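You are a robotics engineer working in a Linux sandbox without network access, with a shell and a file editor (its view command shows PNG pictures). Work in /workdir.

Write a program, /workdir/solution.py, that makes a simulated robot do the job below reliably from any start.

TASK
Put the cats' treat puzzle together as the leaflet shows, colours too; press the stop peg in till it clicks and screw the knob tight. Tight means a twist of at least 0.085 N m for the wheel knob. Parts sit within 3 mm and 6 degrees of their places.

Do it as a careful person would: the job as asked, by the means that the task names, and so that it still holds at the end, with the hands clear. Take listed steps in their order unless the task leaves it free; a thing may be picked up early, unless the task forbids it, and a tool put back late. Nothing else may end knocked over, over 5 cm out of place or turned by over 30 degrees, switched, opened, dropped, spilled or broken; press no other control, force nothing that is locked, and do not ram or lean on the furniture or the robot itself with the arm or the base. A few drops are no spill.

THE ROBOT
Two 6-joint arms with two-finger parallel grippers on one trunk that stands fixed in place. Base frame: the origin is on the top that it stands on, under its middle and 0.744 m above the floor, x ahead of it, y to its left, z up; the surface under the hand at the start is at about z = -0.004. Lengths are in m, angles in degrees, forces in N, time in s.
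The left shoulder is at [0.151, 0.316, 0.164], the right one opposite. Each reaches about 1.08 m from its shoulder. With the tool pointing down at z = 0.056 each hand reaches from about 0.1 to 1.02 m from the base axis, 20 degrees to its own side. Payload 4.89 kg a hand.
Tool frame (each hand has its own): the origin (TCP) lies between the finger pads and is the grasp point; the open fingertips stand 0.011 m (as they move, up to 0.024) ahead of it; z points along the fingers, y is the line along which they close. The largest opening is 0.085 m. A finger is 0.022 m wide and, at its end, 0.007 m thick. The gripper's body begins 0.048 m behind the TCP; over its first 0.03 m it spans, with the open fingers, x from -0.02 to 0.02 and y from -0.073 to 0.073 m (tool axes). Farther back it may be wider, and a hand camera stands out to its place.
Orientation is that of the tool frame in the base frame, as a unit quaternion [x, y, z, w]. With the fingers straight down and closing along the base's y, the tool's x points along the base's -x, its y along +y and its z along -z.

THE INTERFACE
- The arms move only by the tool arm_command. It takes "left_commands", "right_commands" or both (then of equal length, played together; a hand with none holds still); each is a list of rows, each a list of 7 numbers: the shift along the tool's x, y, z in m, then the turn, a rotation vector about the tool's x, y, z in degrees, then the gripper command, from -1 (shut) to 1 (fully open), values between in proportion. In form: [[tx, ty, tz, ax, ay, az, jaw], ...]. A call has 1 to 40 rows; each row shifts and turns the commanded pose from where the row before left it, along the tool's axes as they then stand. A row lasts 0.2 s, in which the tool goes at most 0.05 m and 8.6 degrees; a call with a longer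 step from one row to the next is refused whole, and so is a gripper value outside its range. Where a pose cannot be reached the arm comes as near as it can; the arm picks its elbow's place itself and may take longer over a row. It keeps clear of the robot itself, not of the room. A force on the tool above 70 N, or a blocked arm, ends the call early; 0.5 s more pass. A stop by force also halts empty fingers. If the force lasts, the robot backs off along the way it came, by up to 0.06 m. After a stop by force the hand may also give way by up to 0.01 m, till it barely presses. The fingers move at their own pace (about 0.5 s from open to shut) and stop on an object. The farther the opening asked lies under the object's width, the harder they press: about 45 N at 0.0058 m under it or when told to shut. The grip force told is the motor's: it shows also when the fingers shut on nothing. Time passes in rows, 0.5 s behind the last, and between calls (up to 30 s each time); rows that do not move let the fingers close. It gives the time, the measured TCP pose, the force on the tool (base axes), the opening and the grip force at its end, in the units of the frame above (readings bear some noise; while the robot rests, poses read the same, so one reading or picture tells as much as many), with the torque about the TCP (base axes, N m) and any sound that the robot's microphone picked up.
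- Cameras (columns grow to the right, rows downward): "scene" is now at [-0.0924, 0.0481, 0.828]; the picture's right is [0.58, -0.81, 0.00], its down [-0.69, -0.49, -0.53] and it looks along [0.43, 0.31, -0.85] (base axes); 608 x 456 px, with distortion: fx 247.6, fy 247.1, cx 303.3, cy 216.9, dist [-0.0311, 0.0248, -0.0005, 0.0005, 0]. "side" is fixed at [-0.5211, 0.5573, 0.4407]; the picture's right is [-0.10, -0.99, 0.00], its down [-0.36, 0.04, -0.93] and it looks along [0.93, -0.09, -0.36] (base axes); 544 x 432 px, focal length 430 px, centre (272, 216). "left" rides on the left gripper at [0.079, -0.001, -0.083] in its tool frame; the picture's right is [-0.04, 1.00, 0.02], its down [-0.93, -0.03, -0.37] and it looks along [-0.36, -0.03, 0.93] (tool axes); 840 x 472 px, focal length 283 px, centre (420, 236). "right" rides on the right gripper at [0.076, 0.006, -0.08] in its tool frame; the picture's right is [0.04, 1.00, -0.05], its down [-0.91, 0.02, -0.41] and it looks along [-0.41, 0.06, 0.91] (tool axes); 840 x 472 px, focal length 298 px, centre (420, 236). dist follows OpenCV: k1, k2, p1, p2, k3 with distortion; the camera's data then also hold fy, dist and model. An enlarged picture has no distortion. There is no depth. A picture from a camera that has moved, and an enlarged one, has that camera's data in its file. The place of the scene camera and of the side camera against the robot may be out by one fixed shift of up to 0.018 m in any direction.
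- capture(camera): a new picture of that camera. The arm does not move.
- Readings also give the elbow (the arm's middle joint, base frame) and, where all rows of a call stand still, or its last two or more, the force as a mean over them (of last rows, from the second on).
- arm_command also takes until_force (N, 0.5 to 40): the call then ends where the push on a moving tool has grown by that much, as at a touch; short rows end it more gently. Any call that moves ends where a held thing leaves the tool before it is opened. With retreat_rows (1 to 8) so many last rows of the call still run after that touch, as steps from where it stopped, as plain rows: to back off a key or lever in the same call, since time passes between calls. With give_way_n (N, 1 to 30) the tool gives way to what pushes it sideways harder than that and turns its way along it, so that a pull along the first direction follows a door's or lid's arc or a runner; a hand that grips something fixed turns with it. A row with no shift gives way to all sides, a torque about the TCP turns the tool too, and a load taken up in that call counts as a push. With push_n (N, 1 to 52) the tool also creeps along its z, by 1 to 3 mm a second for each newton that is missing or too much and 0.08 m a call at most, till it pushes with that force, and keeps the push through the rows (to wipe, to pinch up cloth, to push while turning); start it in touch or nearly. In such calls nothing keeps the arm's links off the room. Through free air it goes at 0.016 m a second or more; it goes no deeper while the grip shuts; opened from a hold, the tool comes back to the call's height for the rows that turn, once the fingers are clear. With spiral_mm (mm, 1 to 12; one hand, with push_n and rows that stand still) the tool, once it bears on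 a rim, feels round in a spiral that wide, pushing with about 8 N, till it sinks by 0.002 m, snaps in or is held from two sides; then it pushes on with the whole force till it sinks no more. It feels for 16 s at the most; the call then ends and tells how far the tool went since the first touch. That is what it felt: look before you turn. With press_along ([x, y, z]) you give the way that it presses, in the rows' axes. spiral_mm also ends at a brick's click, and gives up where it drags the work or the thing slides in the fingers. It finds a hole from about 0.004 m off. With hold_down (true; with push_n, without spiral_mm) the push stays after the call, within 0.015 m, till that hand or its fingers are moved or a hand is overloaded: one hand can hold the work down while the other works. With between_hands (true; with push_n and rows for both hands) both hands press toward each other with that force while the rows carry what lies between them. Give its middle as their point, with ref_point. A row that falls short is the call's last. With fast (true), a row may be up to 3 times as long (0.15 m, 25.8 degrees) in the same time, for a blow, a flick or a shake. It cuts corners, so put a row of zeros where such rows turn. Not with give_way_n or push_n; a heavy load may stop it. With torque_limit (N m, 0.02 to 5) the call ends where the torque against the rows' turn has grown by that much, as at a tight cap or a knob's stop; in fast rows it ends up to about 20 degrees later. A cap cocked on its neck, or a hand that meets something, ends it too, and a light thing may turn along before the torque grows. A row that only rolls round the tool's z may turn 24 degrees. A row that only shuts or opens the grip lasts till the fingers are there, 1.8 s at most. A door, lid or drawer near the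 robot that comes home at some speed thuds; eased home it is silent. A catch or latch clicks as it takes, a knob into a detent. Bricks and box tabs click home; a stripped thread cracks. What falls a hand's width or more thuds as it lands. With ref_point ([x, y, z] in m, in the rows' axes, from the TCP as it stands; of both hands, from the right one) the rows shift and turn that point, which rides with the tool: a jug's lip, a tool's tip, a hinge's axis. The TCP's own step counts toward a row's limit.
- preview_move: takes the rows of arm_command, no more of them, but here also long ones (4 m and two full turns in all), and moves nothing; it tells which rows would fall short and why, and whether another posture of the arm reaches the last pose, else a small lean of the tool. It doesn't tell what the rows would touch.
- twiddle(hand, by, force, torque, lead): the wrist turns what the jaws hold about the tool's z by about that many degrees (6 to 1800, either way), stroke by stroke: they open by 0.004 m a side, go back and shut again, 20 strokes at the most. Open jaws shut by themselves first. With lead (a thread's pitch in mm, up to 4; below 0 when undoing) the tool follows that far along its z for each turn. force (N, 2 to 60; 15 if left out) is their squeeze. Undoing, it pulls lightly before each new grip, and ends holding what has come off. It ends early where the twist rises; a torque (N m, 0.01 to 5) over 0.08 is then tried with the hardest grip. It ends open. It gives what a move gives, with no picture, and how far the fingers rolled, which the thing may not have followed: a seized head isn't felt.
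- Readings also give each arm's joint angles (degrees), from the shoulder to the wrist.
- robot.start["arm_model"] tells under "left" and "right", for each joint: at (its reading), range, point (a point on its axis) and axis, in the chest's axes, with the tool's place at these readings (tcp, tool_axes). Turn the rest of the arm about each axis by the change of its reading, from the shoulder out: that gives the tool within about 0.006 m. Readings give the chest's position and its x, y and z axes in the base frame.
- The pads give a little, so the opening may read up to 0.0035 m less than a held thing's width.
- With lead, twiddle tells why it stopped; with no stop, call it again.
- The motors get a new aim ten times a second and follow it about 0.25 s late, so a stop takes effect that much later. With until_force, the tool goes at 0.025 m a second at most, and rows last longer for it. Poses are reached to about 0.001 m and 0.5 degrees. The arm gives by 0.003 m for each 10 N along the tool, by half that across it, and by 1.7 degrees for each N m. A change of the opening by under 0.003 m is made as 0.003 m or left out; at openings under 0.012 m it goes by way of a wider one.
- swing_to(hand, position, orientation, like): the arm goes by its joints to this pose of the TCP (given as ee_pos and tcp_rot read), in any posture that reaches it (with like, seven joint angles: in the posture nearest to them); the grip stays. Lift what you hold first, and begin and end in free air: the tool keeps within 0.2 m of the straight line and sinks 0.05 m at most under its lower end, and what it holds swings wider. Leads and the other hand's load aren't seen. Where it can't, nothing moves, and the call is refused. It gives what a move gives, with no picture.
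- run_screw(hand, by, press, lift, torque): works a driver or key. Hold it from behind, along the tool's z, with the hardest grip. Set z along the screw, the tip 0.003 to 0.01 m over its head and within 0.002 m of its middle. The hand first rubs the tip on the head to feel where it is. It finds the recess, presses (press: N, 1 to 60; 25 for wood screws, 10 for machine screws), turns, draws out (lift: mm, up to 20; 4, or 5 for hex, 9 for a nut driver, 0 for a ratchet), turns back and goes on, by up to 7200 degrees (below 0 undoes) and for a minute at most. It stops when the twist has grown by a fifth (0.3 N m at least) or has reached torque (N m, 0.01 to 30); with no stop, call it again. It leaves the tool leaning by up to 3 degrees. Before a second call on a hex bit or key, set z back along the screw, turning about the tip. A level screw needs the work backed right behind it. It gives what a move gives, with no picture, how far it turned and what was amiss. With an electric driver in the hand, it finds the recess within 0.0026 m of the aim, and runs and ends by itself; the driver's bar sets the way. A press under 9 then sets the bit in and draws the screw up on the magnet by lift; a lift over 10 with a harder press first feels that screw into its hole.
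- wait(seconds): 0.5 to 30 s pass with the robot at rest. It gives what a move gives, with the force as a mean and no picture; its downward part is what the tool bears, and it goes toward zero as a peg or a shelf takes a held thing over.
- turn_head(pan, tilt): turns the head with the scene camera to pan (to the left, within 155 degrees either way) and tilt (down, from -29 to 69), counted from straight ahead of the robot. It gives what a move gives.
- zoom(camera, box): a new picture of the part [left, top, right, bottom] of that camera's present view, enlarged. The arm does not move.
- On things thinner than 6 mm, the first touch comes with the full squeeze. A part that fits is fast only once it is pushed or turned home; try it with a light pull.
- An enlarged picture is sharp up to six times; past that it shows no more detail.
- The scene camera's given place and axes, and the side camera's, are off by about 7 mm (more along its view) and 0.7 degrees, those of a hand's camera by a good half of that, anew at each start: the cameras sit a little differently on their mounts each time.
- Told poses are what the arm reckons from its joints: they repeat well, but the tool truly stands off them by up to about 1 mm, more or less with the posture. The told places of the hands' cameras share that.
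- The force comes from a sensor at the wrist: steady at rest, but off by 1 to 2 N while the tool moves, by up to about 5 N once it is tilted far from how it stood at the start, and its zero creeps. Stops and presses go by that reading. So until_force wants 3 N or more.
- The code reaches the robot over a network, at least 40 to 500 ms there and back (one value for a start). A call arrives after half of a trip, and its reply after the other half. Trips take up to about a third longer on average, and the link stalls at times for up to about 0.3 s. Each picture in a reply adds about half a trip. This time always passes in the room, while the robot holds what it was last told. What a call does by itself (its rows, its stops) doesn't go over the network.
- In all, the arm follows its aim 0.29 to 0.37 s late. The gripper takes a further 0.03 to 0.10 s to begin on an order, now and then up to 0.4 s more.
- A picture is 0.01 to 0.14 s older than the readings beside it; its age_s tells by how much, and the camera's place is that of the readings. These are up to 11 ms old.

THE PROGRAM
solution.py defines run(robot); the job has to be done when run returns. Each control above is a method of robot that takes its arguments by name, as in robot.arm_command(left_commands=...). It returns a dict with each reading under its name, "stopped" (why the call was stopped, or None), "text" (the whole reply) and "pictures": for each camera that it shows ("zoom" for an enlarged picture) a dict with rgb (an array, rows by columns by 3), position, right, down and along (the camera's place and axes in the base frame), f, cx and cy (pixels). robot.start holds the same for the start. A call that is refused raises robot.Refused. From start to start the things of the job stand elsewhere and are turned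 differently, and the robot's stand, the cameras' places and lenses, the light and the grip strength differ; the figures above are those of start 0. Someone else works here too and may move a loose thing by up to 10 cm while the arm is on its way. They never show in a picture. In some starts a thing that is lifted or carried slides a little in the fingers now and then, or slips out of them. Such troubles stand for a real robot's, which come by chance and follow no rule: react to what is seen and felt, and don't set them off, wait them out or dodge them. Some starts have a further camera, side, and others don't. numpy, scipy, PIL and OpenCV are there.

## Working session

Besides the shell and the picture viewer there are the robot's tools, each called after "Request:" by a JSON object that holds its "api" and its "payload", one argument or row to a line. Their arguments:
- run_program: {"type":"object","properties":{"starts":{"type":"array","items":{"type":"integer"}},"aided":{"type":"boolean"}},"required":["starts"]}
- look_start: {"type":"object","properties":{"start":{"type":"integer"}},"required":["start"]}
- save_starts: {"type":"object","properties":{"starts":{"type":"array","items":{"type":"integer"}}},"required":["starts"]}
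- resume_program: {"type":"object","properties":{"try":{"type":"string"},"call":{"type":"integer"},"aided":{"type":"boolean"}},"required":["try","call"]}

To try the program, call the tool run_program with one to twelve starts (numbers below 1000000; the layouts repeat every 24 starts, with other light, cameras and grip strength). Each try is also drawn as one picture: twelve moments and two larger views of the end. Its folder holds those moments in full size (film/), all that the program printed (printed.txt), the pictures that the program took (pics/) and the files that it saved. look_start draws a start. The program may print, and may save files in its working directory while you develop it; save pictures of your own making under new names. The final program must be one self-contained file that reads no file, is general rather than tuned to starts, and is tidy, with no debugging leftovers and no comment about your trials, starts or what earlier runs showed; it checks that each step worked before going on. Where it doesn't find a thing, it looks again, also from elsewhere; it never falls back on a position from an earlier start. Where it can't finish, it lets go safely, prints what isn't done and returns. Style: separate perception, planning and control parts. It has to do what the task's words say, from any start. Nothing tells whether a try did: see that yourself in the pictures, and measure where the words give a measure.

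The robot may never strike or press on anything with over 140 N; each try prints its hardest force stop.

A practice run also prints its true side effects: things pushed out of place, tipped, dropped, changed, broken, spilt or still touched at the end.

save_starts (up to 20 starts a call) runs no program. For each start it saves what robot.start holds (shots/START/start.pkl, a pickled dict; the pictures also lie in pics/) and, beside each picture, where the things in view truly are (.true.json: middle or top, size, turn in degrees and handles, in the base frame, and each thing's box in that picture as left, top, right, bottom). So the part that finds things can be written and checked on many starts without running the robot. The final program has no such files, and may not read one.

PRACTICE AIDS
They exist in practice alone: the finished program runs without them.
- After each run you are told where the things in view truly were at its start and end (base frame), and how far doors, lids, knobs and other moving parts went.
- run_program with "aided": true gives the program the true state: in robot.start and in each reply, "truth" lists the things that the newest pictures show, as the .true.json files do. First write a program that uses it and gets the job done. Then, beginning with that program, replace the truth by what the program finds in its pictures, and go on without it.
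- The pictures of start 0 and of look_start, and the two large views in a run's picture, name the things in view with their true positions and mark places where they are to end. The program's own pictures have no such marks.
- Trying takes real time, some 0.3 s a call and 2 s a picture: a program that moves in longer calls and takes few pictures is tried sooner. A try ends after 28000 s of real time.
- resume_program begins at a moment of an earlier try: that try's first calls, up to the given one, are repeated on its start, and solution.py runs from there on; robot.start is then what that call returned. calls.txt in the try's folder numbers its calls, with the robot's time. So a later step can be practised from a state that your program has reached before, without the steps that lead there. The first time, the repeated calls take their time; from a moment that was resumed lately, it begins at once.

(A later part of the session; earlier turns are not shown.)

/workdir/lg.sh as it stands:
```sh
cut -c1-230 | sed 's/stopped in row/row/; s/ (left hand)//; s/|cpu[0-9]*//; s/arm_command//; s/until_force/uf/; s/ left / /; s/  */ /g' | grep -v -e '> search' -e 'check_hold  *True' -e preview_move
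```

View /workdir/pics/m.png

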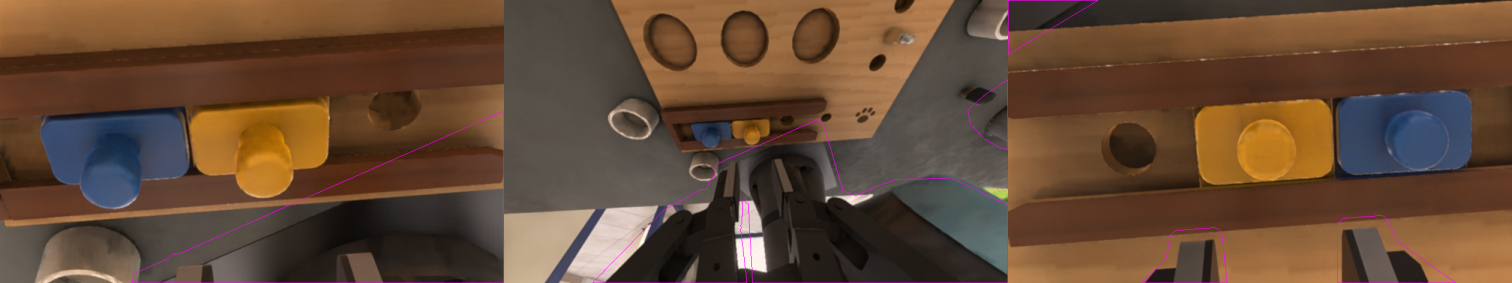

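```bash
cd /workdir && sed -n 211,250p runs/031_start43/log.txt | sh lg.sh | head -50; cat src/44*.py
```

```text
[386|580s] inspect yellow dome True err [-0.29 -0.47 0.5 ] yaw 0.0 tilt 126/127.5 sc 0.89
[386|580s] > take yellow dome
[388|588s] approach yellow dome tilt 45
[389|588s] inspect yellow dome True err [-0.19 -0.21 0.59] yaw 0.0 tilt 126/127.8 sc 0.86
[392|593s] inspect yellow dome True err [-0.39 -0.24 0.76] yaw 0.0 tilt 126/126.4 sc 0.75
[397|600s] > set_aside 
[400|605s] in hand: expected err [0.32 0.76 0.97] yaw 0.0 tilt 37/37.6 sc 1.00 | fit err [0.14 0.63 0.17] yaw 0.0 tilt 37/35.6 sc 0.77 True
[404|608s] in hand: expected err [0.01 0.45 0.24] yaw 0.0 tilt 37/35.7 sc 1.00 | fit err [0.07 0.31 0.38] yaw 0.0 tilt 37/35.6 sc 0.78 True
[408|611s] in hand: expected err [ 0.03 1.04 -0.42] yaw 0.0 tilt 37/35.2 sc 1.00 | fit err [ 0.2 1.13 -0.42] yaw 0.0 tilt 37/35.2 sc 0.77 True
[412|615s] in hand: expected err [-0.13 0.48 -0.17] yaw 0.0 tilt 37/35.4 sc 1.00 | fit err [-0.39 0.36 -0.03] yaw 0.0 tilt 37/35.4 sc 0.80 True
[416|618s] in hand: expected err [-0.43 0.46 -0.33] yaw 0.0 tilt 37/35.4 sc 1.00 | fit err [-0.47 0.59 -0.14] yaw 0.0 tilt 37/35.5 sc 0.77 True
[420|621s] in hand: expected err [-0.2 0.44 0.09] yaw 0.0 tilt 37/35.3 sc 1.00 | fit err [-0.37 0.38 0.11] yaw 0.0 tilt 37/35.3 sc 0.83 True
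[425|632s] {'uf': 3.0} [0.4017, 0.5286, 0.029] F [-0.3, -0.5, 2.4] open 0.0465 ['row 22: FORCE']
[428|636s] inspect yellow dome True err [ 0. -1.26 0.46] yaw 0.0 tilt 0/0.0 sc 0.93
[428|636s] > take yellow dome
[431|642s] approach yellow dome tilt 0
[432|642s] inspect yellow dome True err [ 0.02 -0.32 0.84] yaw 0.0 tilt 0/0.0 sc 1.00
[435|646s] inspect yellow dome True err [-0. -0.19 0.79] yaw 0.0 tilt 0/0.0 sc 1.00
[439|652s] > insert yellow dome
[442|657s] in hand: expected err [-0.39 0.07 0.09] yaw 0.0 tilt 0/0.0 sc 1.00 | fit err [-0.03 -0.27 -0.04] yaw 0.0 tilt 0/0.4 sc 0.95 True
[443|657s] track_board yellow dome True err [-0.06 0.47] -0.1 z -0.4
[446|660s] in hand: expected err [ 0.7 -0.21 0.26] yaw 0.0 tilt 1/0.4 sc 1.00 | fit err [ 0.49 -0.42 -0.02] yaw 0.0 tilt 1/0.4 sc 0.92 True
[447|660s] track_board yellow dome True err [-0.42 0.42] -0.1 z -0.4
[449|666s] lower short -0.8
[452|669s] track_board True err [-0.4 0.65] -0.1 z -0.4
[453|669s] inspect yellow dome True err [-0.35 -0.04 0.77] yaw 0.0 tilt 0/0.0 sc 0.96
[453|669s] check_seat yellow dome off [ 0.03 -0.28 -0.17] -0.0
[453|669s] > complete green wheel
[453|669s] > take green wheel
[456|675s] approach green wheel tilt 0
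[457|675s] inspect green wheel True err [-0.07 -0.22 0.02] yaw 0.7 tilt 0/0.0 sc 0.95
# ======================================================================================
# Planning: steps and grips
# ======================================================================================

WIDE_OPEN = 0.085
STAND_OFF = pose(-0.07 * Z)      # from a grip back to where the hand looks at the part
LIFT = 0.008                     # how far a part is lifted straight off the table
LINE_UP_HEIGHT, HOVER = 60, 14   # mm over the board, and then over its mouth, at which a part is lined up
SPINS = np.arange(0.0, 360.0, 15.0)
TILTS = (0, 15, -15, 30, -30, 45, -45, 60)
KNOB_STROKE = 210                # degrees through which the hand swings as it turns the knob
PLAY = (0.016, 0.008)            # how much wider than a part the jaws stand to take it, and to let it go


@dataclass(eq=False)
class Step:
    """One part and its place on the board; heights are those of its foot over the board, in mm."""
    shape: Shape
    colour: str
    place: tuple
    height: float    # once it is home
    mouth: float     # where it first meets what takes it
    part: Part = None
    done: bool = False

    @property
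    def name(self):
        return f"{self.colour} {self.shape.name}"

    def seat(self, scene):
        return scene.on_board(self.place, self.height)

    def top(self, scene):
        """The middle of the part's top once it is home."""
        return scene.on_board(self.place, self.height + self.shape.height)

    def landing(self, scene):
        """Where the hand sets the part down."""
        if self.shape is SLIDER:
            return scene.on_board(TRACK_ENTRY)
        heights = {PEG: -CATCH_DEPTH, KNOB: AXLE_HEIGHT + THREAD_LENGTH}
        return scene.on_board(self.place, heights.get(self.shape, self.height))

    def sunk_at(self, scene, frame):
        """How many mm of the part are out of sight when it has got as far as frame."""
        if self.shape is SLIDER:
            return RAIL_HEIGHT if gap(frame, self.landing(scene))[0] > 0.04 else 0.0
        return 0.0 if self.place == STUD else self.mouth - (frame - scene.board)[2, 3] / scene.scale

    def stages(self, scene):
        """The part as it would be at points of its way from its landing to its seat."""
        frames = [self.landing(scene)] * (self.shape is SLIDER) + straight(self.landing(scene), self.seat(scene), 0.025)
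        return [Part(self.shape, self.colour, frame, fitted=True, sunk=self.sunk_at(scene, frame)) for frame in frames]

    def can_use(self, scene, part):
        """Whether a part is of the right kind, and either loose or already on its way to this place."""
        return part.name == self.name and (not part.fitted or any(gap(part.frame, stage.frame)[0] < 0.025
                                                                  for stage in self.stages(scene)))

    def is_seated(self, scene):
        offset = inverse(self.seat(scene)) @ self.part.frame
        distance = abs(offset[0, 3]) if self.part.in_track else np.linalg.norm(offset[:2, 3])
        return distance < 0.0022 and (self.shape is not WHEEL or abs(yaw_of(offset)) < 4)

    def note(self, scene, frame):
        """Records how far the part has got on the board."""
        self.part.frame, self.part.fitted, self.part.sunk = frame, True, self.sunk_at(scene, frame)


def assembly_steps(slider_colours, dome_colours):
    """The steps in the leaflet's order."""
    rim = CUP.height - WELL_DEPTH
    return ([Step(SLIDER, colour, stop, 0.0, 0.0) for colour, stop in zip(slider_colours, SLIDER_STOPS)]
            + [Step(PEG, "black", PEG_HOLE, -PEG_DEPTH, 0.0)]
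            + [Step(CUP, "steel", well, -WELL_DEPTH, 0.0) for well in WELLS]
            + [Step(DOME, colour, well, rim - DOME_DEPTH, rim) for colour, well in zip(dome_colours, WELLS)]
            + [Step(WHEEL, "green", STUD, 0.0, STUD_HEIGHT), Step(KNOB, "black", STUD, AXLE_HEIGHT, STUD_HEIGHT)])


def grip_on(shape, scale, spin, tilt):
    """The tool's pose in the frame of a part that it grips across its axis."""
    axes, slant = downward(spin, tilt), np.sin(np.radians(tilt))
    aside = 0.008 * np.clip(slant / 0.7, -1, 1)
    tips = Z * (shape.grip_low * scale + (0.011 - abs(aside)) * abs(slant)) + axes[:, 0] * aside
    return pose(tips - axes[:, 2] * fingertip(shape.grip_width * scale), axes)


def load_spheres(part_in_tool, shape, scale):
    """Rows of x, y, z, radius in the tool frame that outline a held part."""
    points = np.vstack([ring(shape.radius - 4, 4, count=10), ring(shape.radius / 2.5, 4, count=4),
                        ring(shape.grip_width / 2 - 4, shape.height - 4, count=6)])
    return np.c_[apply(part_in_tool, points * scale), np.full(len(points), 4 * scale)]


def merit(space, tools, opening):
    """How well the arm can work at each tool pose; negative where it cannot."""
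    tools = np.array(tools)
    on_the_way = np.vstack([tools, tools @ pose(-0.03 * Z), tools @ STAND_OFF, pose(Z * LIFT) @ tools])
    room = space.room(on_the_way, opening).reshape(4, -1).min(0)
    angles = np.nan_to_num(space.kinematics.solve(tools))
    ease = np.clip(space.kinematics.slack(angles), 0, 25) / 25 + (180 - np.abs(angles[:, 5])) / 900
    wide = np.clip(space.gaps(tools, opening)[:, :len(space.tall)].min(1), 0, 0.05) / 0.05
    return np.where(room > 0, np.minimum(room, 0.005) / 0.005 + ease + wide, -100.0)


def best_of(choices, merits, count=3):
    return [choices[k] for k in np.argsort(merits)[::-1][:count] if merits[k] > 0]


@dataclass
class Grip:
    """How a part is taken."""
    tool: np.ndarray     # in the part's frame
    width: float
    yaw: float = 0.0     # how the part is to be turned against its landing
    lean: float = 0.0    # how it is to lean if it is put down on the table

    def at(self, landing):
        """The tool's pose when the part is on its landing."""
        return landing @ upright(0 * Z, self.yaw) @ self.tool


def with_strokes(merits):
    """For each of the spins, the least merit that the hand meets as it turns the knob from there."""
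    return np.min([np.roll(merits, k) for k in range(int(KNOB_STROKE / SPINS[1]) + 1)], axis=0)


def transfers(space, scale, part, landing=None):
    """Yields grips with which an arm can take an upright part and set it down on landing, the most upright first."""
    width, yaws = part.shape.grip_width * scale, SPINS[None] - SPINS[:, None]
    screwed = part.shape is KNOB and landing is not None
    for tilt in (0,) if screwed else TILTS:
        grips = np.array([grip_on(part.shape, scale, spin, tilt) for spin in SPINS])
        merits = merit(space, part.frame @ grips, width + PLAY[0])[:, None]
        if landing is not None and merits.max() > 0:
            ends = merit(space, landing @ grips, width + PLAY[1])
            askew = yaws % (part.shape.period or SPINS[1]) != 0
            merits = merits + (with_strokes(ends) if screwed else ends) - 100 * askew
        for k in best_of(range(len(SPINS)), merits.max(1)):
            end = merits[k].argmax()
            merits[:, end] -= 1
            yield Grip(grips[k], width, yaws[k, end])


def twists(space, scale, way):
    """Yields grips from which an arm can turn the knob on its stud."""
    width, grips = KNOB.grip_width * scale, np.array([grip_on(KNOB, scale, spin, 0) for spin in SPINS])
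    for grip in best_of(grips, with_strokes(merit(space, way[0] @ grips, width + PLAY[1])), 6):
        yield Grip(grip, width)


def grip_across(part, scale, axes):
    """The grip with the given tool axes across a part's widest section, as far from its foot as the ground allows."""
    points = apply(part.frame, part.shape.points * scale)
    across = points @ axes[:, 1]
    width = np.ptp(across)
    middle = (points[across > across.max() - 0.0008].mean(0) + points[across < across.min() + 0.0008].mean(0)) / 2
    for aside in np.linspace(0.007, -0.007, 8) * np.sign(round(axes[:, 0] @ part.frame[:3, 2], 1)):
        tips = middle + axes @ (aside, 0, 0.005)
        if tips[2] - 0.011 * abs(axes[2, 0]) > points[:, 2].min() + 0.002:
            break
    return Grip(inverse(part.frame) @ pose(tips - axes[:, 2] * fingertip(width), axes), width)


def rightings(space, scale, part):
    """Yields grips with which an arm can stand a toppled part up, or lay it on its side if it is upside down.

    After them come those that only serve to move it as it lies.
    """
    def possible(spins, tilt):
        grips = [grip_across(part, scale, downward(spin, tilt)) for spin in spins]
        return best_of(grips, merit(space, [part.frame @ grip.tool for grip in grips], grips[0].width + PLAY[0]))
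    lean, others = lean_of(part.frame), []
    spins, aim = (SPINS, 90.0) if lean > 160 else (heading(part.frame[:3, 2]) + np.array([0, 180]), 0.0)
    for tilt in (45, 60, -30, -45, 30, 0, 15, -15):
        for grip in possible(spins, tilt):
            grip.lean = aim
            if lean_of(set_down_axes(inverse(grip.tool), aim)) < aim + part.shape.tipping + 5:
                yield grip
            else:
                others.append((abs(tilt), replace(grip, lean=lean)))
    yield from (grip for _, grip in sorted(others, key=lambda other: other[0]))
    yield from (replace(grip, lean=lean) for grip in possible(spins + 90, 0))


def set_down_axes(part_in_tool, lean, yaw=0.0):
    """The axes of a held part when the tool, at some yaw, tilts it as near to a lean as it can."""
    upright_at = np.degrees(np.arctan2(part_in_tool[0, 2], -part_in_tool[2, 2]))
    tilt = np.clip(upright_at - lean * np.sign(upright_at), min(TILTS), max(TILTS))
    end_to_end = abs(part_in_tool[1, 2]) > 0.5
    return downward(yaw, 0.0 if end_to_end else tilt) @ part_in_tool[:3, :3]


def is_handy(space, scale, part):
    """Whether an arm could easily take a part from above or, if it is toppled, stand it up."""
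    if part.toppled:
        return sum(grip.lean < lean_of(part.frame) - 30 for grip in rightings(space, scale, part)) >= 2
    grips = np.array([grip_on(part.shape, scale, spin, 0) for spin in SPINS[::3]])
    return (merit(space, part.frame @ grips, part.shape.grip_width * scale + PLAY[0]) > 0).mean() > 0.7


def cages(space, scale, way):
    """Yields grips that cage a slider's knob from the front and the back all along its way, the most upright first."""
    for tilt in TILTS:
        grips = [grip_on(SLIDER, scale, spin, tilt) for spin in (90, 270)]
        merits = [merit(space, way @ grip, SLIDER.grip_width * scale + PLAY[1]).min() for grip in grips]
        yield from (Grip(grip, SLIDER.grip_width * scale) for grip in best_of(grips, merits))


def presses(space, _, way):
    """Yields grips that put the shut fingertips on a top face, the most upright first."""
    for tilt in (0, 8, -8, 16, -16, 25, -25):
        corner = np.array([-0.009 * np.sign(tilt), 0, fingertip(0.0)])
        grips = np.array([pose(axes=downward(spin, tilt)) @ pose(-corner) for spin in SPINS])
        yield from (Grip(grip, 0.0) for grip in best_of(grips, merit(space, way[0] @ grips, 0.0)))


def spare_places(scene, part, near):
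    """Places on the table with room for a part and for the fingers round it, the nearest first."""
    ticks = np.arange(-0.42, 0.43, 0.035)
    places = np.array([(x, y, 0) for x in ticks for y in ticks]) + scene.on_board((0, 0), -BOARD_SIZE[2])[:3, 3]
    spare = box(scene.board, BOARD_SIZE * [0.5, 0.5, 2] * scene.scale)(places)
    spare = np.minimum(spare, scene.from_edge(places) - 0.04)
    for other in scene.parts:
        if other is not part:
            spare = np.minimum(spare, np.linalg.norm(places - other.position, axis=1) - other.shape.radius * MM)
    places = places[spare > part.shape.radius * MM + 0.025]
    return places[np.argsort(np.linalg.norm(places - near, axis=1))]


def calibration_poses(space, scene):
    """Groups of tool poses from which to see the board; in the first one, only the wrist's roll differs."""
    kinematics, middle = space.kinematics, scene.board[:3, 3]
    outward = unit((middle - kinematics.base) * [1, 1, 0])
    for out, high in itertools.product((0, 0.04, 0.08, -0.04, 0.12, -0.1, -0.18, -0.26, -0.34), (0.15, 0.2, 0.28)):
        angles = np.repeat(kinematics.solve(pose(middle + outward * out + Z * high, downward(0))), 4, axis=0)
        angles[:, 5] = 135, 45, -45, -135
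        rolls = kinematics.skeleton(np.nan_to_num(angles))[1]
        if space.room(rolls, WIDE_OPEN).min() > 0.02:
            axes = [downward(yaw_of(scene.board) + spin, tilt) for spin, tilt in ((0, 35), (90, 0), (180, 35))]
            singles = [pose(middle + outward * out - a[:, 2] * (high - 0.03), a) for a in axes]
            return [list(rolls)] + [[tool] for tool, room in zip(singles, space.room(singles, WIDE_OPEN))
                                    if room > 0.02]
    raise Setback("the board cannot be seen from near enough")


def reading_poses(space, scene):
    """Tool poses from which to read the leaflet's plan."""
    middle = leaflet_plan(scene)[0][:3, 3]
    tools = [pose(middle, downward(yaw_of(scene.leaflet) + spin, tilt)) @ pose(-Z * distance)
             for distance in (0.25, 0.35) for spin, tilt in ((90, -15), (90, 0), (50, -25), (130, -25), (-90, 30))]
    return [tool for tool, room in zip(tools, space.room(tools, WIDE_OPEN)) if room > 0.015]


def lookouts(space):
    """Tool poses from which to look over the table."""
    tools = [space.tucked(azimuth, height, reach, roll) for azimuth in range(-120, 121, 20)
             for height, reach in ((0.28, 0.22), (0.18, 0.32), (0.28, 0.42), (0.18, 0.52), (0.25, 0.66))
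             for roll in (-150, -75, 0, 75, 150)]
    return [tool for tool, room in zip(tools, space.room(tools, WIDE_OPEN)) if room > 0.025]
```

```bash
cd /workdir && ls runs/031_start36 && cat runs/031_start36/printed.txt | cut -c1-400 | tail -30; cat lint.py | head -30; cat ed.py
```

```text
calls.txt
film
film.png
log.txt
looks.pkl
pics
printed.txt
solution.py
yellow slider: the yellow slider is not at its place
The puzzle is together.
import ast,builtins,sys,dis,re,collections
src=open('solution.py').read();code=compile(src,'s','exec');tree=ast.parse(src)
defined={i.argval for i in dis.get_instructions(code) if i.opname in('STORE_NAME','STORE_GLOBAL')}|set(dir(builtins))
def walk(c):
    for i in dis.get_instructions(c):
        if i.opname=='LOAD_GLOBAL' and i.argval not in defined: print('undefined',i.argval,c.co_name)
    for k in c.co_consts:
        if hasattr(k,'co_code'): walk(k)
walk(code)
main=src.split('# ---- dev')[0]
words=collections.Counter(re.findall(r'\w+',main))
names=[n.name for n in ast.walk(ast.parse(main)) if isinstance(n,(ast.FunctionDef,ast.ClassDef))]+[n for n in defined-set(dir(builtins)) if n in words]
print('unused:',sorted({n for n in names if words[n]==1 and not n.startswith('__')}))
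print('long:',[k+1 for k,l in enumerate(main.split('\n')) if len(l)>120])
def sub(f,a,b,n=1):
    import glob
    f=f if '.' in f else glob.glob(f'src/{f}*')[0]
    t=open(f).read(); assert t.count(a)>=1,(f,a); open(f,'w').write(t.replace(a,b,n))

def between(f,a,b,new):
    import glob
    f=glob.glob(f'src/{f}*')[0];t=open(f).read();i=t.index(a);j=t.index(b,i) if b else len(t)
    open(f,'w').write(t[:i]+new+t[j:])
```

```bash
cd /workdir && cat src/22*.py src/23*.py
```

```text
# ======================================================================================
# Perception: the board
# ======================================================================================

def line_edge(a, b, z, spacing=4.0):
    """Rows of point and tangent along an edge that has its inside to the left."""
    a, b = np.array([*a, z], float), np.array([*b, z], float)
    points = np.linspace(a, b, int(np.linalg.norm(b - a) / spacing) + 2)[1:-1]
    return np.c_[points, np.tile(unit(b - a), (len(points), 1))]


def round_edge(centre, radii, z=0.0, count=24):
    circle, stretch = ring(1.0, 0.0, count=count), np.r_[np.broadcast_to(radii, 2), 1]
    return np.c_[circle * stretch + [*centre, z], unit(np.cross(Z, circle) * stretch)]


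def box_edge(xs, ys, z):
    corners = [(xs[0], ys[0]), (xs[1], ys[0]), (xs[1], ys[1]), (xs[0], ys[1])]
    return np.vstack([line_edge(corners[k - 1], corners[k], z) for k in range(4)])


def projected(view, frame, scale, edge):
    """The part of a model's edge that a view shows."""
    pixels = view.project(apply(frame, edge[:, :3] * scale))
    along = unit(view.project(apply(frame, (edge[:, :3] + 0.1 * edge[:, 3:]) * scale)) - pixels)
    return Edges(view, edge[:, :3], pixels, along[:, ::-1] * [-1, 1]).only(view.shows(pixels))


RAIL_SPANS = [(TRACK_Y - RAIL_OUTER, TRACK_Y - RAIL_INNER), (TRACK_Y + RAIL_INNER, TRACK_Y + RAIL_OUTER)]
BOARD_SPANS = np.outer(BOARD_SIZE[:2], [-0.5, 0.5])
BOARD_TOP, BOARD_FOOT = box_edge(*BOARD_SPANS, 0.0), box_edge(*BOARD_SPANS, -BOARD_SIZE[2])
RAIL_TOPS = np.vstack([box_edge(RAIL_ENDS, span, RAIL_HEIGHT) for span in RAIL_SPANS])
RAIL_TOPS = RAIL_TOPS[(RAIL_TOPS[:, 0] > -135) & ((RAIL_TOPS[:, 0] < 40) | (abs(RAIL_TOPS[:, 1] - TRACK_Y) > 20))]
SMALL_HOLES = ([(stop, 10.0) for stop in SLIDER_STOPS] + [(PEG_HOLE, PEG_HOLE_RADIUS)]
               + [((STUD[0], STUD[1] + side * TREAT_HOLE_OFFSET), TREAT_HOLE_RADIUS) for side in (-1, 1)])
PAW = ((118.0, -57.0), (8.0, 6.5))
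BOARD_MARKS = np.vstack([round_edge(well, WELL_RADIUS, count=48) for well in WELLS]
                        + [round_edge(*mark) for mark in SMALL_HOLES + [PAW]])
BOARD_SLAB = np.array(list(itertools.product(*BOARD_SPANS, (0, -BOARD_SIZE[2]))))
BOARD_FITTINGS = ([np.array(list(itertools.product(RAIL_ENDS, span, (0, RAIL_HEIGHT)))) for span in RAIL_SPANS]
                  + [lathe((5, 0), (5, STUD_HEIGHT)) + [*STUD, 0]])


def board_edges(view, frame, scale, reach, marks=()):
    """The board's edges as found within reach (m) of where frame puts them, and how many were sought."""
    eye = apply(inverse(frame), view.position) / scale

    def facing(edge):
        return (unit(eye - edge[:, :3]) * np.cross(edge[:, 3:], Z)).sum(1)

    past_rails = view.hiding(placed_solids(BOARD_FITTINGS, frame, scale))
    outline = np.vstack([BOARD_TOP[facing(BOARD_TOP) < 0], BOARD_FOOT[facing(BOARD_FOOT) > 0.15][::3]])
    sought = [(projected(past_rails, frame, scale, outline), warmth),
              (projected(past_rails, frame, scale, BOARD_MARKS), darkness),
              (projected(view, frame, scale, RAIL_TOPS[facing(RAIL_TOPS) < 0]), darkness)]
    sought += [(replace(edges, pixels=view.project(apply(frame, edges.points * scale))), inside)
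               for edges, inside in marks]
    pixels = max(2.0, reach / view.pixel_size(frame[:3, 3]))
    return [edges.snapped(inside, pixels) for edges, inside in sought], sum(len(edges) for edges, _ in sought)


def board_agreement(view, frame, scale, marks=()):
    """The share of the board's edges in a view that lie where frame puts them."""
    found, sought = board_edges(view, frame, scale, 0.001, marks)
    close = max(1.0, 0.0004 / view.pixel_size(frame[:3, 3]))
    return sum((np.abs(edges.misfit(frame, scale)) < close).sum() for edges in found) / max(sought, 120)


def fit_board(view, frame, scale, reaches=(0.004, 0.002, 0.001), spread=(10, 10, 10, 10), marks=()):
    """The board's pose in one view, from a guess that may be off by spread in x, y, z (mm) and yaw."""
    for reach in reaches:
        found, _ = board_edges(view, frame, scale, reach, marks)
        width = max(0.5, reach / view.pixel_size(frame[:3, 3]) / 6)

        def errors(change, frame=frame, found=found, width=width):
            moved = frame @ upright(change[:3] * MM, change[3])
            return np.concatenate([softened(edges.misfit(moved, scale), width) for edges in found]
                                  + [change / spread])
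        change = least_squares(errors, np.zeros(4), max_nfev=30).x
        frame = frame @ upright(change[:3] * MM, change[3])
    return frame


def find_board(views, table, scales):
    """The board's pose and scale from views of the table, which lies at about the given level; or None."""
    level = pose([*views[0].position[:2], table + BOARD_SIZE[2] * np.mean(scales)])
    plans = [view.as_plan(level, 0.6, 0.005) for view in views]
    seen = np.maximum(sum(plan.clear for plan in plans), 1).astype(np.float32)[..., None]
    layers = [(edge, sum(plan.slopes(inside.__name__, inside, 1.0) for plan in plans) / seen)
              for edge, inside in ((BOARD_TOP, warmth), (np.vstack([BOARD_MARKS[::2], RAIL_TOPS[::2]]), darkness))]
    guesses = []
    for scale, yaw in itertools.product(scales, range(0, 360, 4)):
        scores = 0
        for edge, slopes in layers:
            edges = projected(replace(plans[0], clear=seen[..., 0]), level @ upright(0 * Z, yaw), scale, edge)
            columns, rows = np.round(edges.pixels - plans[0].centre + 42).astype(int).T
            stencil = np.zeros((85, 85, 2), np.float32)
            np.add.at(stencil, (rows, columns), -edges.normals)
            scores += sum(cv2.filter2D(slopes[..., k], -1, stencil[..., k], borderType=0) for k in (0, 1))
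        place = plans[0].on_level(cv2.minMaxLoc(scores)[3], level[2, 3])
        guesses.append((scores.max(), upright(place, yaw), scale))
    found = []
    for _, frame, scale in sorted(guesses, key=lambda guess: -guess[0])[:6]:
        view = max(views, key=lambda view: len(projected(view, frame, scale, BOARD_TOP)))
        frame = fit_board(view, frame, scale, (0.010, 0.005, 0.002))
        stretch = (view.position[2] - level[2, 3]) / (view.position[2] - frame[2, 3])
        found.append((board_agreement(view, frame, scale),
                      shifted(frame, (frame[:3, 3] - view.position) * (stretch - 1)), scale * stretch))
    agreement, frame, scale = max(found, key=lambda result: result[0])
    return (frame, scale) if agreement > 0.4 else None


def calibrate(groups, frame, scale, keep_scale=False):
    """Finds how a hand camera sits, together with the board's pose and scale, from views of the board.

    The views of one group differ only by a roll of the wrist, so they share the arm's own small error.
    The camera's mount, which all these views share, is corrected in place.
    """
    mount = groups[0][0].mount
    spread = np.r_[[50] * 4, 1e-3 if keep_scale else 10, [3] * 3, [0.4] * 3,
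                   ([0.4] * 3 + [0.04] * 3) * len(groups)]

    def unpack(values):
        mount[:] = small_pose(values[5:11])
        board = frame @ upright(values[:3] * MM, values[3])
        return board, scale * (1 + values[4] / 100), [board @ small_pose(own) for own in values[11:].reshape(-1, 6)]

    seen_at = [[fit_board(view, frame, scale, (0.014, 0.008, 0.004, 0.002)) for view in group] for group in groups]
    values, size = np.zeros(len(spread)), scale
    for width in (3.0, 0.8, 0.5):
        found = [[edges for view, at in zip(group, places) for edges in board_edges(view, at, size, 0.001)[0]]
                 for group, places in zip(groups, seen_at)]

        def errors(values, found=found, width=width):
            _, size, boards = unpack(values)
            return np.concatenate([0.5 * softened(edges.misfit(board, size), width)
                                   for board, group in zip(boards, found) for edges in group] + [values / spread])
        values = least_squares(errors, values, x_scale="jac", max_nfev=25).x
        board, size, boards = unpack(values)
        seen_at = [[at] * len(group) for at, group in zip(boards, groups)]
    agreement = [board_agreement(view, at, size) for at, group in zip(boards, groups) for view in group]
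    return board, size, agreement


# ======================================================================================
# Perception: the leaflet and the table
# ======================================================================================

LEAFLET_PAPER = np.float32([[4 - " .:*#".index(mark) for mark in row] for row in LEAFLET_PRINT])


def leaflet_face(frame):
    return frame @ pose(axes=turn(X, LEAFLET_LEAN))


def leaflet_solid(scene):
    top = turn(X, LEAFLET_LEAN)[:, 1] * LEAFLET_HEIGHT
    corners = [corner + side * X / 2 for corner in (0 * Y, Y * LEAFLET_DEPTH, top) for side in (-1, 1)]
    return apply(scene.leaflet, np.array(corners) * scene.leaflet_width)


def correlation(a, b):
    a, b = a - a.mean(), b - b.mean()
    return (a * b).sum() / np.sqrt((a * a).sum() * (b * b).sum() + 1e-9)


def leaflet_guesses(views, middle):
    """Rows of x, y, yaw and width for likely places of the leaflet about a point on the table."""
    pace, widths, yaws = 0.014, (27, 29, 31, 33, 35), np.arange(0.0, 360.0, 5.0)
    ticks = np.arange(-60, 61) * pace
    strips = (ticks[10:-10, None, None, None] * Y + ticks[:, None] * X
              + (np.arange(-1, 25)[:, None, None] + 0.5) * pace * turn(X, LEAFLET_LEAN)[:, 1])
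    prints = [np.tanh((blur_within(whiteness(view.image), view.clear, 2.5)
                       - blur_within(whiteness(view.image), view.clear, 12)) / 0.2) * view.clear for view in views]
    stencils = []
    for width in widths:
        paper = np.pad(cv2.resize(LEAFLET_PAPER[::-1], (width, round(width * 0.72))), ((1, 0), (1, 1)))
        stencils.append((paper - blur(paper, 2.0)) / paper.size)
    scores = np.zeros((len(yaws), len(widths), len(strips), len(ticks)), np.float32)
    for k, yaw in enumerate(yaws):
        frame = upright(middle, yaw)
        facing = (apply(inverse(frame), views[0].position) - strips[:, 0, 0]) @ turn(X, LEAFLET_LEAN)[:, 2] > 0.15
        points = apply(frame, strips[facing])
        seen = np.clip(sum(sample(image, view.project(points)) for view, image in zip(views, prints)), -1, 1)
        for n, stencil in enumerate(stencils):
            match = cv2.filter2D(seen.reshape(-1, len(ticks)), -1, stencil, anchor=(stencil.shape[1] // 2, 0))
            scores[k, n, facing] = match[::seen.shape[1]]
    return [np.r_[apply(upright(middle, yaws[k]), (ticks[x], ticks[10 + y], 0))[:2], yaws[k], widths[n] * pace]
            for k, n, y, x in peaks_of(scores, 5, 5)]


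def find_leaflet(views, middle):
    """The leaflet's pose and width from views that look down about a point on the table, or None."""
    rows, columns = np.indices(LEAFLET_PAPER.shape).reshape(2, -1)
    spots = np.c_[columns - 15.5, len(LEAFLET_PAPER) - 0.5 - rows, 0 * rows] / 32
    images = [blur_within(whiteness(view.image), view.clear, 2.0) for view in views]

    def unlike(values):
        points = apply(leaflet_face(upright([*values[:2], middle[2]], values[2])), spots * values[3])
        total = count = 0
        for view, image in zip(views, images):
            pixels = view.project(points)
            shown = view.shows(pixels)
            if shown.sum() > 50:
                total += shown.sum() * correlation(sample(image, pixels)[shown], LEAFLET_PAPER.ravel()[shown])
                count += shown.sum()
        return -total / max(count, len(spots) / 2)
    simplex = np.vstack([np.zeros(4), np.diag([0.008, 0.008, 3.0, 0.015])])
    best = min((minimize(unlike, guess, method="Nelder-Mead", options=dict(initial_simplex=guess + simplex, maxfev=120))
                for guess in leaflet_guesses(views, middle)), key=lambda result: result.fun)
    find_leaflet.score = -best.fun  # DEV
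    return (upright([*best.x[:2], middle[2]], best.x[2]), best.x[3]) if best.fun < -0.55 else None


def leaflet_plan(scene):
    """The pose and scale of the board as it is drawn from above on the leaflet."""
    width = scene.leaflet_width
    return leaflet_face(scene.leaflet) @ pose(np.multiply(PLAN_MIDDLE, width)), PLAN_LENGTH * width / BOARD_SIZE[0]


def read_colours(view, scene):
    """The colours of the sliders and those of the domes, in the order of their places; or None."""
    frame, scale = leaflet_plan(scene)
    plan = view.as_plan(frame, 240 * scale, 2 * scale)
    edges = projected(plan, frame, scale, BOARD_TOP)
    shifts = np.array(list(itertools.product(range(-20, 21), repeat=2)))
    fits = -(sample(plan.slopes("print", lambda rgb: -whiteness(rgb), 2.0), edges.pixels + shifts[:, None])
             * edges.normals).sum((1, 2)) / len(BOARD_TOP)

    def colour_at(place):
        pixels = plan.project(apply(frame, np.vstack([ring(r, 0, place) for r in (4, 8, 11)]) * scale))
        pixels = pixels + shifts[fits.argmax()]
        return hue_of(sample(plan.image, pixels)) if plan.shows(pixels).all() else None
    sliders, domes = [colour_at(stop) for stop in SLIDER_STOPS], [colour_at(well) for well in WELLS]
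    legible = (fits.max() > 0.4 and set(sliders) == set(domes) == {"red", "yellow", "blue"}
               and colour_at((STUD[0] - 27, STUD[1])) == "green")
    return (sliders, domes) if legible else None


def find_table_edges(views, scene):
    """The sides of the dark table top that the views show, as (point, inward normal)."""
    level, pace = pose([*scene.board[:2, 3], scene.table]), 0.005
    solids = [leaflet_solid(scene), apply(scene.board, BOARD_SLAB * scene.scale)]
    plans = [view.hiding(solids, 8).as_plan(level, 0.9, pace) for view in views]
    slopes = sum(plan.slopes("brightness", brightness, 1.7) for plan in plans)
    slopes = slopes / np.maximum(sum(plan.clear for plan in plans), 1)[..., None]
    rows, columns = np.nonzero(np.linalg.norm(slopes, axis=-1) > 0.55)
    places = (np.c_[columns, rows] - plans[0].centre) * [1, -1]
    standing = (np.vstack([solids[0][:2], solids[1]]) - level[:3, 3])[:, :2] / pace
    lengths, distances = np.zeros(360), np.zeros(360)
    for angle in range(360):
        outward = turn(Z, angle)[:2, 0]
        rising = (unit(slopes[rows, columns]) * [1, -1]) @ outward > 0.93
        rising &= places @ outward > (standing @ outward).max() + 8
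        votes = np.convolve(np.histogram(places[rising] @ outward, np.arange(20, 181))[0], np.ones(5) / 5, "same")
        lengths[angle], distances[angle] = votes.max() * pace, (20.5 + votes.argmax()) * pace
    first = lengths.reshape(4, 90).sum(0).argmax()
    return [(level[:3, 3] + turn(Z, angle)[:, 0] * distances[angle], -turn(Z, angle)[:, 0])
            for angle in range(first, 360, 90) if lengths[angle] > 0.12]
```

```bash
cd /workdir && cat src/40*.py src/41*.py
```

```text
# ======================================================================================
# Planning: the arms and the room
# ======================================================================================

def chain(a, b, count):
    """Evenly spaced points from a to b, for each of several postures."""
    return a[:, None] + (b - a)[:, None] * np.linspace(0, 1, count)[None, :, None]


class Kinematics:
    """Closed-form model of one arm, elbow up and wrist as it stands at the start."""

    def __init__(self, model, chest):
        points = np.array(model["point"]) + chest
        self.base = points[0]
        self.side = np.sign(model["axis"][0][2])
        self.limits = np.delete(model["range"], 2, axis=0)
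        across = np.array(model["axis"][1])
        self.shoulder_offset = (points[1] - points[0]) @ across
        self.forearm_offset = (points[4] - points[0]) @ across
        self.wrist_offset = (points[5] - points[0]) @ across
        self.upper = np.linalg.norm(np.cross(points[3] - points[1], across))
        self.fore = np.linalg.norm(np.cross(points[4] - points[3], across))
        self.wrist = abs((points[6] - points[5]) @ model["axis"][5])
        self.hand = abs((np.array(model["tcp"]) + chest - points[5]) @ model["axis"][6])

    @staticmethod
    def _plane(azimuth):
        zero = np.zeros_like(azimuth)
        return (np.stack([np.cos(azimuth), np.sin(azimuth), zero], -1),
                np.stack([-np.sin(azimuth), np.cos(azimuth), zero], -1))

    def solve(self, poses):
        """Joint angles (degrees) for each tool pose; NaN where there are none."""
        poses = np.reshape(poses, (-1, 4, 4))
        tool_x, tool_z = poses[:, :3, 0], poses[:, :3, 2]
        centre = poses[:, :3, 3] - self.hand * tool_z - self.base
        with np.errstate(invalid="ignore"):
            azimuth = np.arctan2(centre[:, 1], centre[:, 0]) - np.arcsin(
                self.wrist_offset / np.hypot(centre[:, 0], centre[:, 1]))
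            out, across = self._plane(azimuth)
            link = unit(np.cross(tool_z, across))
            joint = centre - self.wrist * link
            far, high = (joint * out).sum(1), joint[:, 2]
            elbow = np.arccos((far ** 2 + high ** 2 - self.upper ** 2 - self.fore ** 2)
                              / (2 * self.upper * self.fore))
            shoulder = np.arctan2(far, high) - np.arctan2(
                self.fore * np.sin(elbow), self.upper + self.fore * np.cos(elbow))
            pitch = np.arctan2(-link[:, 2], (link * out).sum(1))
            swing = np.pi / 2 - self.side * np.arcsin((tool_z * across).sum(1))
            roll = np.arctan2((np.cross(-link, tool_x) * tool_z).sum(1), -(link * tool_x).sum(1))
        angles = np.degrees(np.stack([self.side * azimuth, shoulder, elbow, shoulder + elbow - pitch,
                                      swing, self.side * roll], 1))
        angles[:, 0] = wrap(angles[:, 0])
        return angles

    def slack(self, angles):
        """Degrees left to the nearest joint limit or singular posture."""
        low, high = self.limits.T.copy()
        low[2], high[2], low[4], high[4] = 14.0, 160.0, 20.0, 160.0
        return np.nan_to_num(np.minimum(angles - low, high - angles).min(1), nan=-180.0)

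    def skeleton(self, angles):
        """Corner points of the arm from the base to the wrist centre, and the tool poses."""
        q = np.radians(np.reshape(angles, (-1, 6))).T[:, :, None]
        out, across = self._plane(self.side * q[0, :, 0])
        base = np.broadcast_to(self.base, out.shape)
        shoulder = base + self.shoulder_offset * across
        elbow = shoulder + self.upper * (np.sin(q[1]) * out + np.cos(q[1]) * Z)
        inner = elbow + (self.forearm_offset - self.shoulder_offset) * across
        first = inner + self.fore * (np.sin(q[1] + q[2]) * out + np.cos(q[1] + q[2]) * Z)
        second = first + (self.wrist_offset - self.forearm_offset) * across
        pitch, swing, roll = q[1] + q[2] - q[3], self.side * (np.pi / 2 - q[4]), self.side * q[5]
        link = np.cos(pitch) * out - np.sin(pitch) * Z
        centre = second + self.wrist * link
        tool_z = np.cos(swing) * np.cross(across, link) + np.sin(swing) * across
        tool_x = -np.cos(roll) * link - np.sin(roll) * np.cross(tool_z, link)
        tools = np.tile(np.eye(4), (len(out), 1, 1))
        tools[:, :3] = np.stack([tool_x, np.cross(tool_z, tool_x), tool_z, centre + self.hand * tool_z], -1)
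        return (base, shoulder, elbow, inner, first, second, centre), tools


def fingertip(opening):
    """How far the fingertips stand ahead of the TCP; they swing forward as the jaws shut."""
    return np.sqrt(0.0575 ** 2 - (opening / 2 - 0.0057) ** 2) - 0.033


def hand_spheres(opening):
    """Rows of x, y, z, radius in the tool frame that cover the gripper and its camera."""
    tip, half = fingertip(opening), opening / 2
    finger = [(x, half + 0.004, tip - back, 0.0045) for x in (-0.007, 0.007) for back in (0.0045, 0.013, 0.022)]
    finger += [(0, half + 0.008, tip - 0.036, 0.013), (0, half + 0.019, tip - 0.050, 0.016),
               (0, half / 2 + 0.033, -0.050, 0.020), (0, 0.050, -0.075, 0.022)]
    body = [(0, 0, -0.085, 0.040), (0, 0, -0.120, 0.044), (-0.052, 0, -0.110, 0.024),
            (0.060, 0, -0.112, 0.014), (0.087, 0, -0.096, 0.026)]
    return np.array(finger + [(x, -y, z, r) for x, y, z, r in finger] + body)


def box(frame, half, margin=0.0):
    """Signed distance to a box, as a function of points; likewise the three below."""
    into = inverse(frame)

    def distance(points):
        over = np.abs(apply(into, points)) - half
        return np.linalg.norm(np.maximum(over, 0), axis=-1) + np.minimum(over.max(-1), 0) - margin
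    return distance


def drum(frame, radius, half_height, margin=0.0):
    into = inverse(frame)

    def distance(points):
        local = apply(into, points)
        wide, high = np.hypot(local[..., 0], local[..., 1]) - radius, np.abs(local[..., 2]) - half_height
        return np.hypot(np.maximum(wide, 0), np.maximum(high, 0)) + np.minimum(np.maximum(wide, high), 0) - margin
    return distance


def rod(a, b, radius):
    a, along = np.array(a, float), np.subtract(b, a)

    def distance(points):
        share = np.clip((points - a) @ along / (along @ along), 0, 1)
        return np.linalg.norm(points - a - share[..., None] * along, axis=-1) - radius
    return distance


def convex(normals, points_on_faces, margin=0.0):
    normals = np.array(normals, float)
    offsets = (normals * points_on_faces).sum(1)
    return lambda points: (points @ normals.T - offsets).max(-1) - margin


MAST = [((0, 0, 0), (0, 0, 0.022), 0.056), ((-0.095, -0.012, 0.085), (0.068, -0.012, 0.085), 0.017),
        ((-0.095, 0.012, 0.085), (0.068, 0.012, 0.085), 0.017), ((0, 0, 0.09), (-0.11, 0, 0.75), 0.022)]
HEAD = ((-0.13, 0, 0.74), (-0.13, 0, 0.86), 0.10)
LINK_RADII = (0.066, 0.050, 0.064, 0.042, 0.048, 0.048)
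CRUISING_HEIGHT = 0.12    # from here up, the hand passes over any part, wherever that has got to


class Body:
    """The room that one arm takes up."""

    def __init__(self, kinematics):
        self.kinematics = kinematics
        self.column = (kinematics.base * [1, 1, 0], kinematics.base, 0.074)
        self.plate = (pose(kinematics.base * [1, 1, 0]), np.array([0.095, 0.095, 0.008]))

    def rods(self, angles):
        """The links of one posture as (end, end, radius)."""
        joints, tools = self.kinematics.skeleton(angles)
        palm, left, right, camera = apply(tools[0], [(0, 0, -0.09), (0, 0.04, -0.03), (0, -0.04, -0.03),
                                                     (0.085, 0, -0.095)])
        joints = [joint[0] for joint in joints] + [palm]
        return [self.column, *zip(joints, joints[1:], LINK_RADII + (0.044,)), (left, right, 0.055),
                (palm, camera, 0.03)]

    def spheres(self, angles, extra):
        """Centres and radii for the upper links, and the same for the wrist with the spheres of extra."""
        (base, shoulder, elbow, inner, first, second, centre), tools = self.kinematics.skeleton(angles)
        flange = tools[:, :3, 3] - 0.155 * tools[:, :3, 2]
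        upper = [(chain(base, shoulder, 3)[:, 1:], 0), (chain(shoulder, elbow, 8)[:, 1:-1], 1),
                 (chain(elbow, inner, 3), 2), (chain(inner, first, 9)[:, 1:-1], 3)]
        wrist = [(chain(first, second, 4), 4), (chain(second, centre, 3)[:, 1:], 5),
                 (chain(centre, flange, 3)[:, 1:], 3)]
        carried = np.einsum("nij,mj->nmi", tools[:, :3, :3], extra[:, :3]) + tools[:, None, :3, 3]

        def gather(links):
            return (np.hstack([points for points, _ in links]),
                    np.concatenate([np.full(points.shape[1], LINK_RADII[k]) for points, k in links]))
        return gather(upper), gather(wrist), (carried, extra[:, 3])


class Space:
    """Tells how much room one arm has at tool poses, over and above the safety margins."""

    def __init__(self, scene, body, other, other_angles=None, without=None):
        self.body, self.kinematics, self.table = body, body.kinematics, scene.table
        others = [other.column] if other_angles is None else other.rods(other_angles)
        self.tall = [rod(a, b, r + 0.012) for a, b, r in MAST + [HEAD] + others]
        self.tall += [convex([normal], [point], 0.015) for point, normal in scene.walls]
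        self.low = [convex([Z], [Z * scene.table], -0.003), rod(*body.column[:2], body.column[2] + 0.012),
                    box(*body.plate, 0.002), box(*other.plate, 0.002)]
        if scene.leaflet is not None:
            self.tall.append(self._leaflet(scene))
        if scene.board is not None:
            self.low += self._board(scene)
        for part in scene.parts:
            if part is not without:
                self.low += self._part(part, scene.scale)

    @staticmethod
    def _leaflet(scene):
        face = turn(X, LEAFLET_LEAN)
        normals = np.array([face[:, 2], X, -X, Y, Z]) @ scene.leaflet[:3, :3].T
        points = np.array([0 * X, X / 2, -X / 2, Y * LEAFLET_DEPTH, face[:, 1] * LEAFLET_HEIGHT])
        return convex(normals, apply(scene.leaflet, points * scene.leaflet_width), 0.012)

    @staticmethod
    def _board(scene):
        s = scene.scale
        rails = np.array([np.ptp(RAIL_ENDS) / 2, RAIL_OUTER, RAIL_HEIGHT])
        return [box(scene.on_board((0, 0), -BOARD_SIZE[2] / 2), BOARD_SIZE * s / 2),
                box(scene.on_board((np.mean(RAIL_ENDS), TRACK_Y)), rails * s),
                drum(scene.on_board(STUD), 5 * s, STUD_HEIGHT * s)]

    @staticmethod
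    def _part(part, scale):
        pieces = []
        for solid in part.shape.solids:
            low, high = solid.min(0) * scale, solid.max(0) * scale
            frame, half = part.frame @ pose((low + high) / 2), (high - low) / 2
            margin = 0.0 if part.fitted else 0.003
            is_round = abs(half[0] - half[1]) < MM
            pieces.append(drum(frame, half[0], half[2], margin) if is_round else box(frame, half, margin))
        return pieces

    def gaps(self, poses, opening, load=None):
        """Clearance in m at each pose, from each tall thing, each low thing and the arm itself; -1 out of reach."""
        angles = self.kinematics.solve(poses)
        fine = self.kinematics.slack(angles) > 2.0
        gaps = np.full((len(angles), len(self.tall) + len(self.low) + 1), -1.0)
        if fine.any():
            extra = hand_spheres(opening) if load is None else np.vstack([hand_spheres(opening), load])
            upper, wrist, hand = self.body.spheres(angles[fine], extra)
            outer = np.hstack([wrist[0], hand[0]]), np.r_[wrist[1] + 0.012, hand[1]]
            whole = np.hstack([upper[0], outer[0]]), np.r_[upper[1] + 0.012, outer[1]]
            own = np.linalg.norm(outer[0][:, :, None] - upper[0][:, None, :7], axis=-1)
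            gaps[fine] = np.stack([(distance(whole[0]) - whole[1]).min(1) for distance in self.tall]
                                  + [(distance(outer[0]) - outer[1]).min(1) for distance in self.low]
                                  + [(own - outer[1][:, None] - upper[1][:7]).min((1, 2)) - 0.008], 1)
        return gaps

    def room(self, poses, opening):
        return self.gaps(poses, opening).min(1)

    def swing(self, a, b):
        """Poses along the way that turns each joint evenly from pose a to pose b."""
        start, end = self.kinematics.solve([a, b])
        if np.isnan(start + end).any():
            return [b]
        dense = self.kinematics.skeleton(np.linspace(start, end, 400))[1]
        steps = np.maximum(np.linalg.norm(np.diff(dense[:, :3, 3], axis=0), axis=1) / 0.020,
                           np.degrees(np.linalg.norm(np.diff(dense[:, :3, :3], axis=0), axis=(1, 2))) / 5.0)
        covered = np.cumsum(steps)
        marks = np.linspace(0, covered[-1], int(covered[-1]) + 2)[1:-1]
        return list(dense[np.searchsorted(covered, marks) + 1]) + [b]

    def tucked(self, azimuth, height, reach=0.36, roll=0.0):
        """Pose with the hand pointing down, drawn in near the arm's base."""
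        kin = self.kinematics
        position = kin.base * [1, 1, 0] + turn(Z, azimuth) @ [reach, kin.wrist_offset, height]
        return pose(position, downward(azimuth - kin.side * roll))

    def _stops_near(self, end):
        """Poses by which the hand may leave or come to an end of its way."""
        angles = self.kinematics.solve(end)[0]
        back = unit(end[:3, 2] * [-1, -1, 0]) if end[2, 2] > -0.99 else end[:3, 0]
        exits = [end, shifted(end, back * 0.07), shifted(end, back * 0.14), end @ pose(-0.1 * Z)]
        levels = self.table + np.array([0.08, 0.125, 0.17, 0.25, 0.34, 0.44])
        raised = [shifted(p, Z * (level - p[2, 3])) for p in exits[:3] for level in levels if level > p[2, 3] + 0.01]
        drawn_in = [self.tucked(self.kinematics.side * angles[0], level, reach, angles[5])
                    for level in levels[1:] for reach in (0.22, 0.3, 0.4, 0.55)]
        return exits[1:] + raised + drawn_in

    def routes(self, start, goal, opening, load=None):
        """Yields free ways from start to goal, short and high ones first."""
        ends = self.gaps([start, goal], opening, load)
        if ends[1, 0] < -0.5:
            return
        ends[ends < -0.5] = 0.0

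        def free(poses):
            away = np.linalg.norm(np.array(poses)[:, None, :3, 3] - [start[:3, 3], goal[:3, 3]], axis=-1)
            needed = np.minimum(0.016, (ends - 0.002 + 0.04 * away[..., None]).min(1))
            needed = np.minimum(needed, 0.003 + 0.15 * away.min(1, keepdims=True))
            return (self.gaps(poses, opening, load) >= needed).all(1)
        stops = np.array(self._stops_near(start) + self._stops_near(goal))
        stops = np.array([start, goal, *stops[free(stops)]])
        angles = self.kinematics.solve(stops)
        apart, low = stops[:, None, :3, 3] - stops[:, :3, 3], stops[:, 2, 3] < self.table + CRUISING_HEIGHT
        length = (np.linalg.norm(apart, axis=-1) + 0.02 + np.linalg.norm(angles[:, None] - angles, axis=-1) * 0.001
                  + 3 * (low[:, None] | low) * np.maximum(np.linalg.norm(apart[..., :2], axis=-1) - 0.03, 0))
        legs = {}
        for _ in range(1500):
            cost, after = dijkstra(length, indices=1, return_predecessors=True)
            if np.isinf(cost[0]):
                return
            order = [0]
            while order[-1] != 1:
                order.append(after[order[-1]])
            pairs = list(zip(order, order[1:]))
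            for a, b in pairs:
                if (a, b) not in legs:
                    legs[a, b] = self.swing(stops[a], stops[b])
                    if not free(legs[a, b]).all():
                        break
            else:
                yield [p for pair in pairs for p in legs[pair][1::2] + legs[pair][-1:] * 2]
                a, b = max(pairs, key=lambda pair: length[pair])
            length[a, b] = length[b, a] = 0


def downward(yaw, tilt=0.0):
    """Tool axes with the fingers down; a positive tilt lifts the camera's side."""
    return turn(Z, yaw) @ np.diag([-1.0, 1.0, -1.0]) @ turn(Y, tilt)
```

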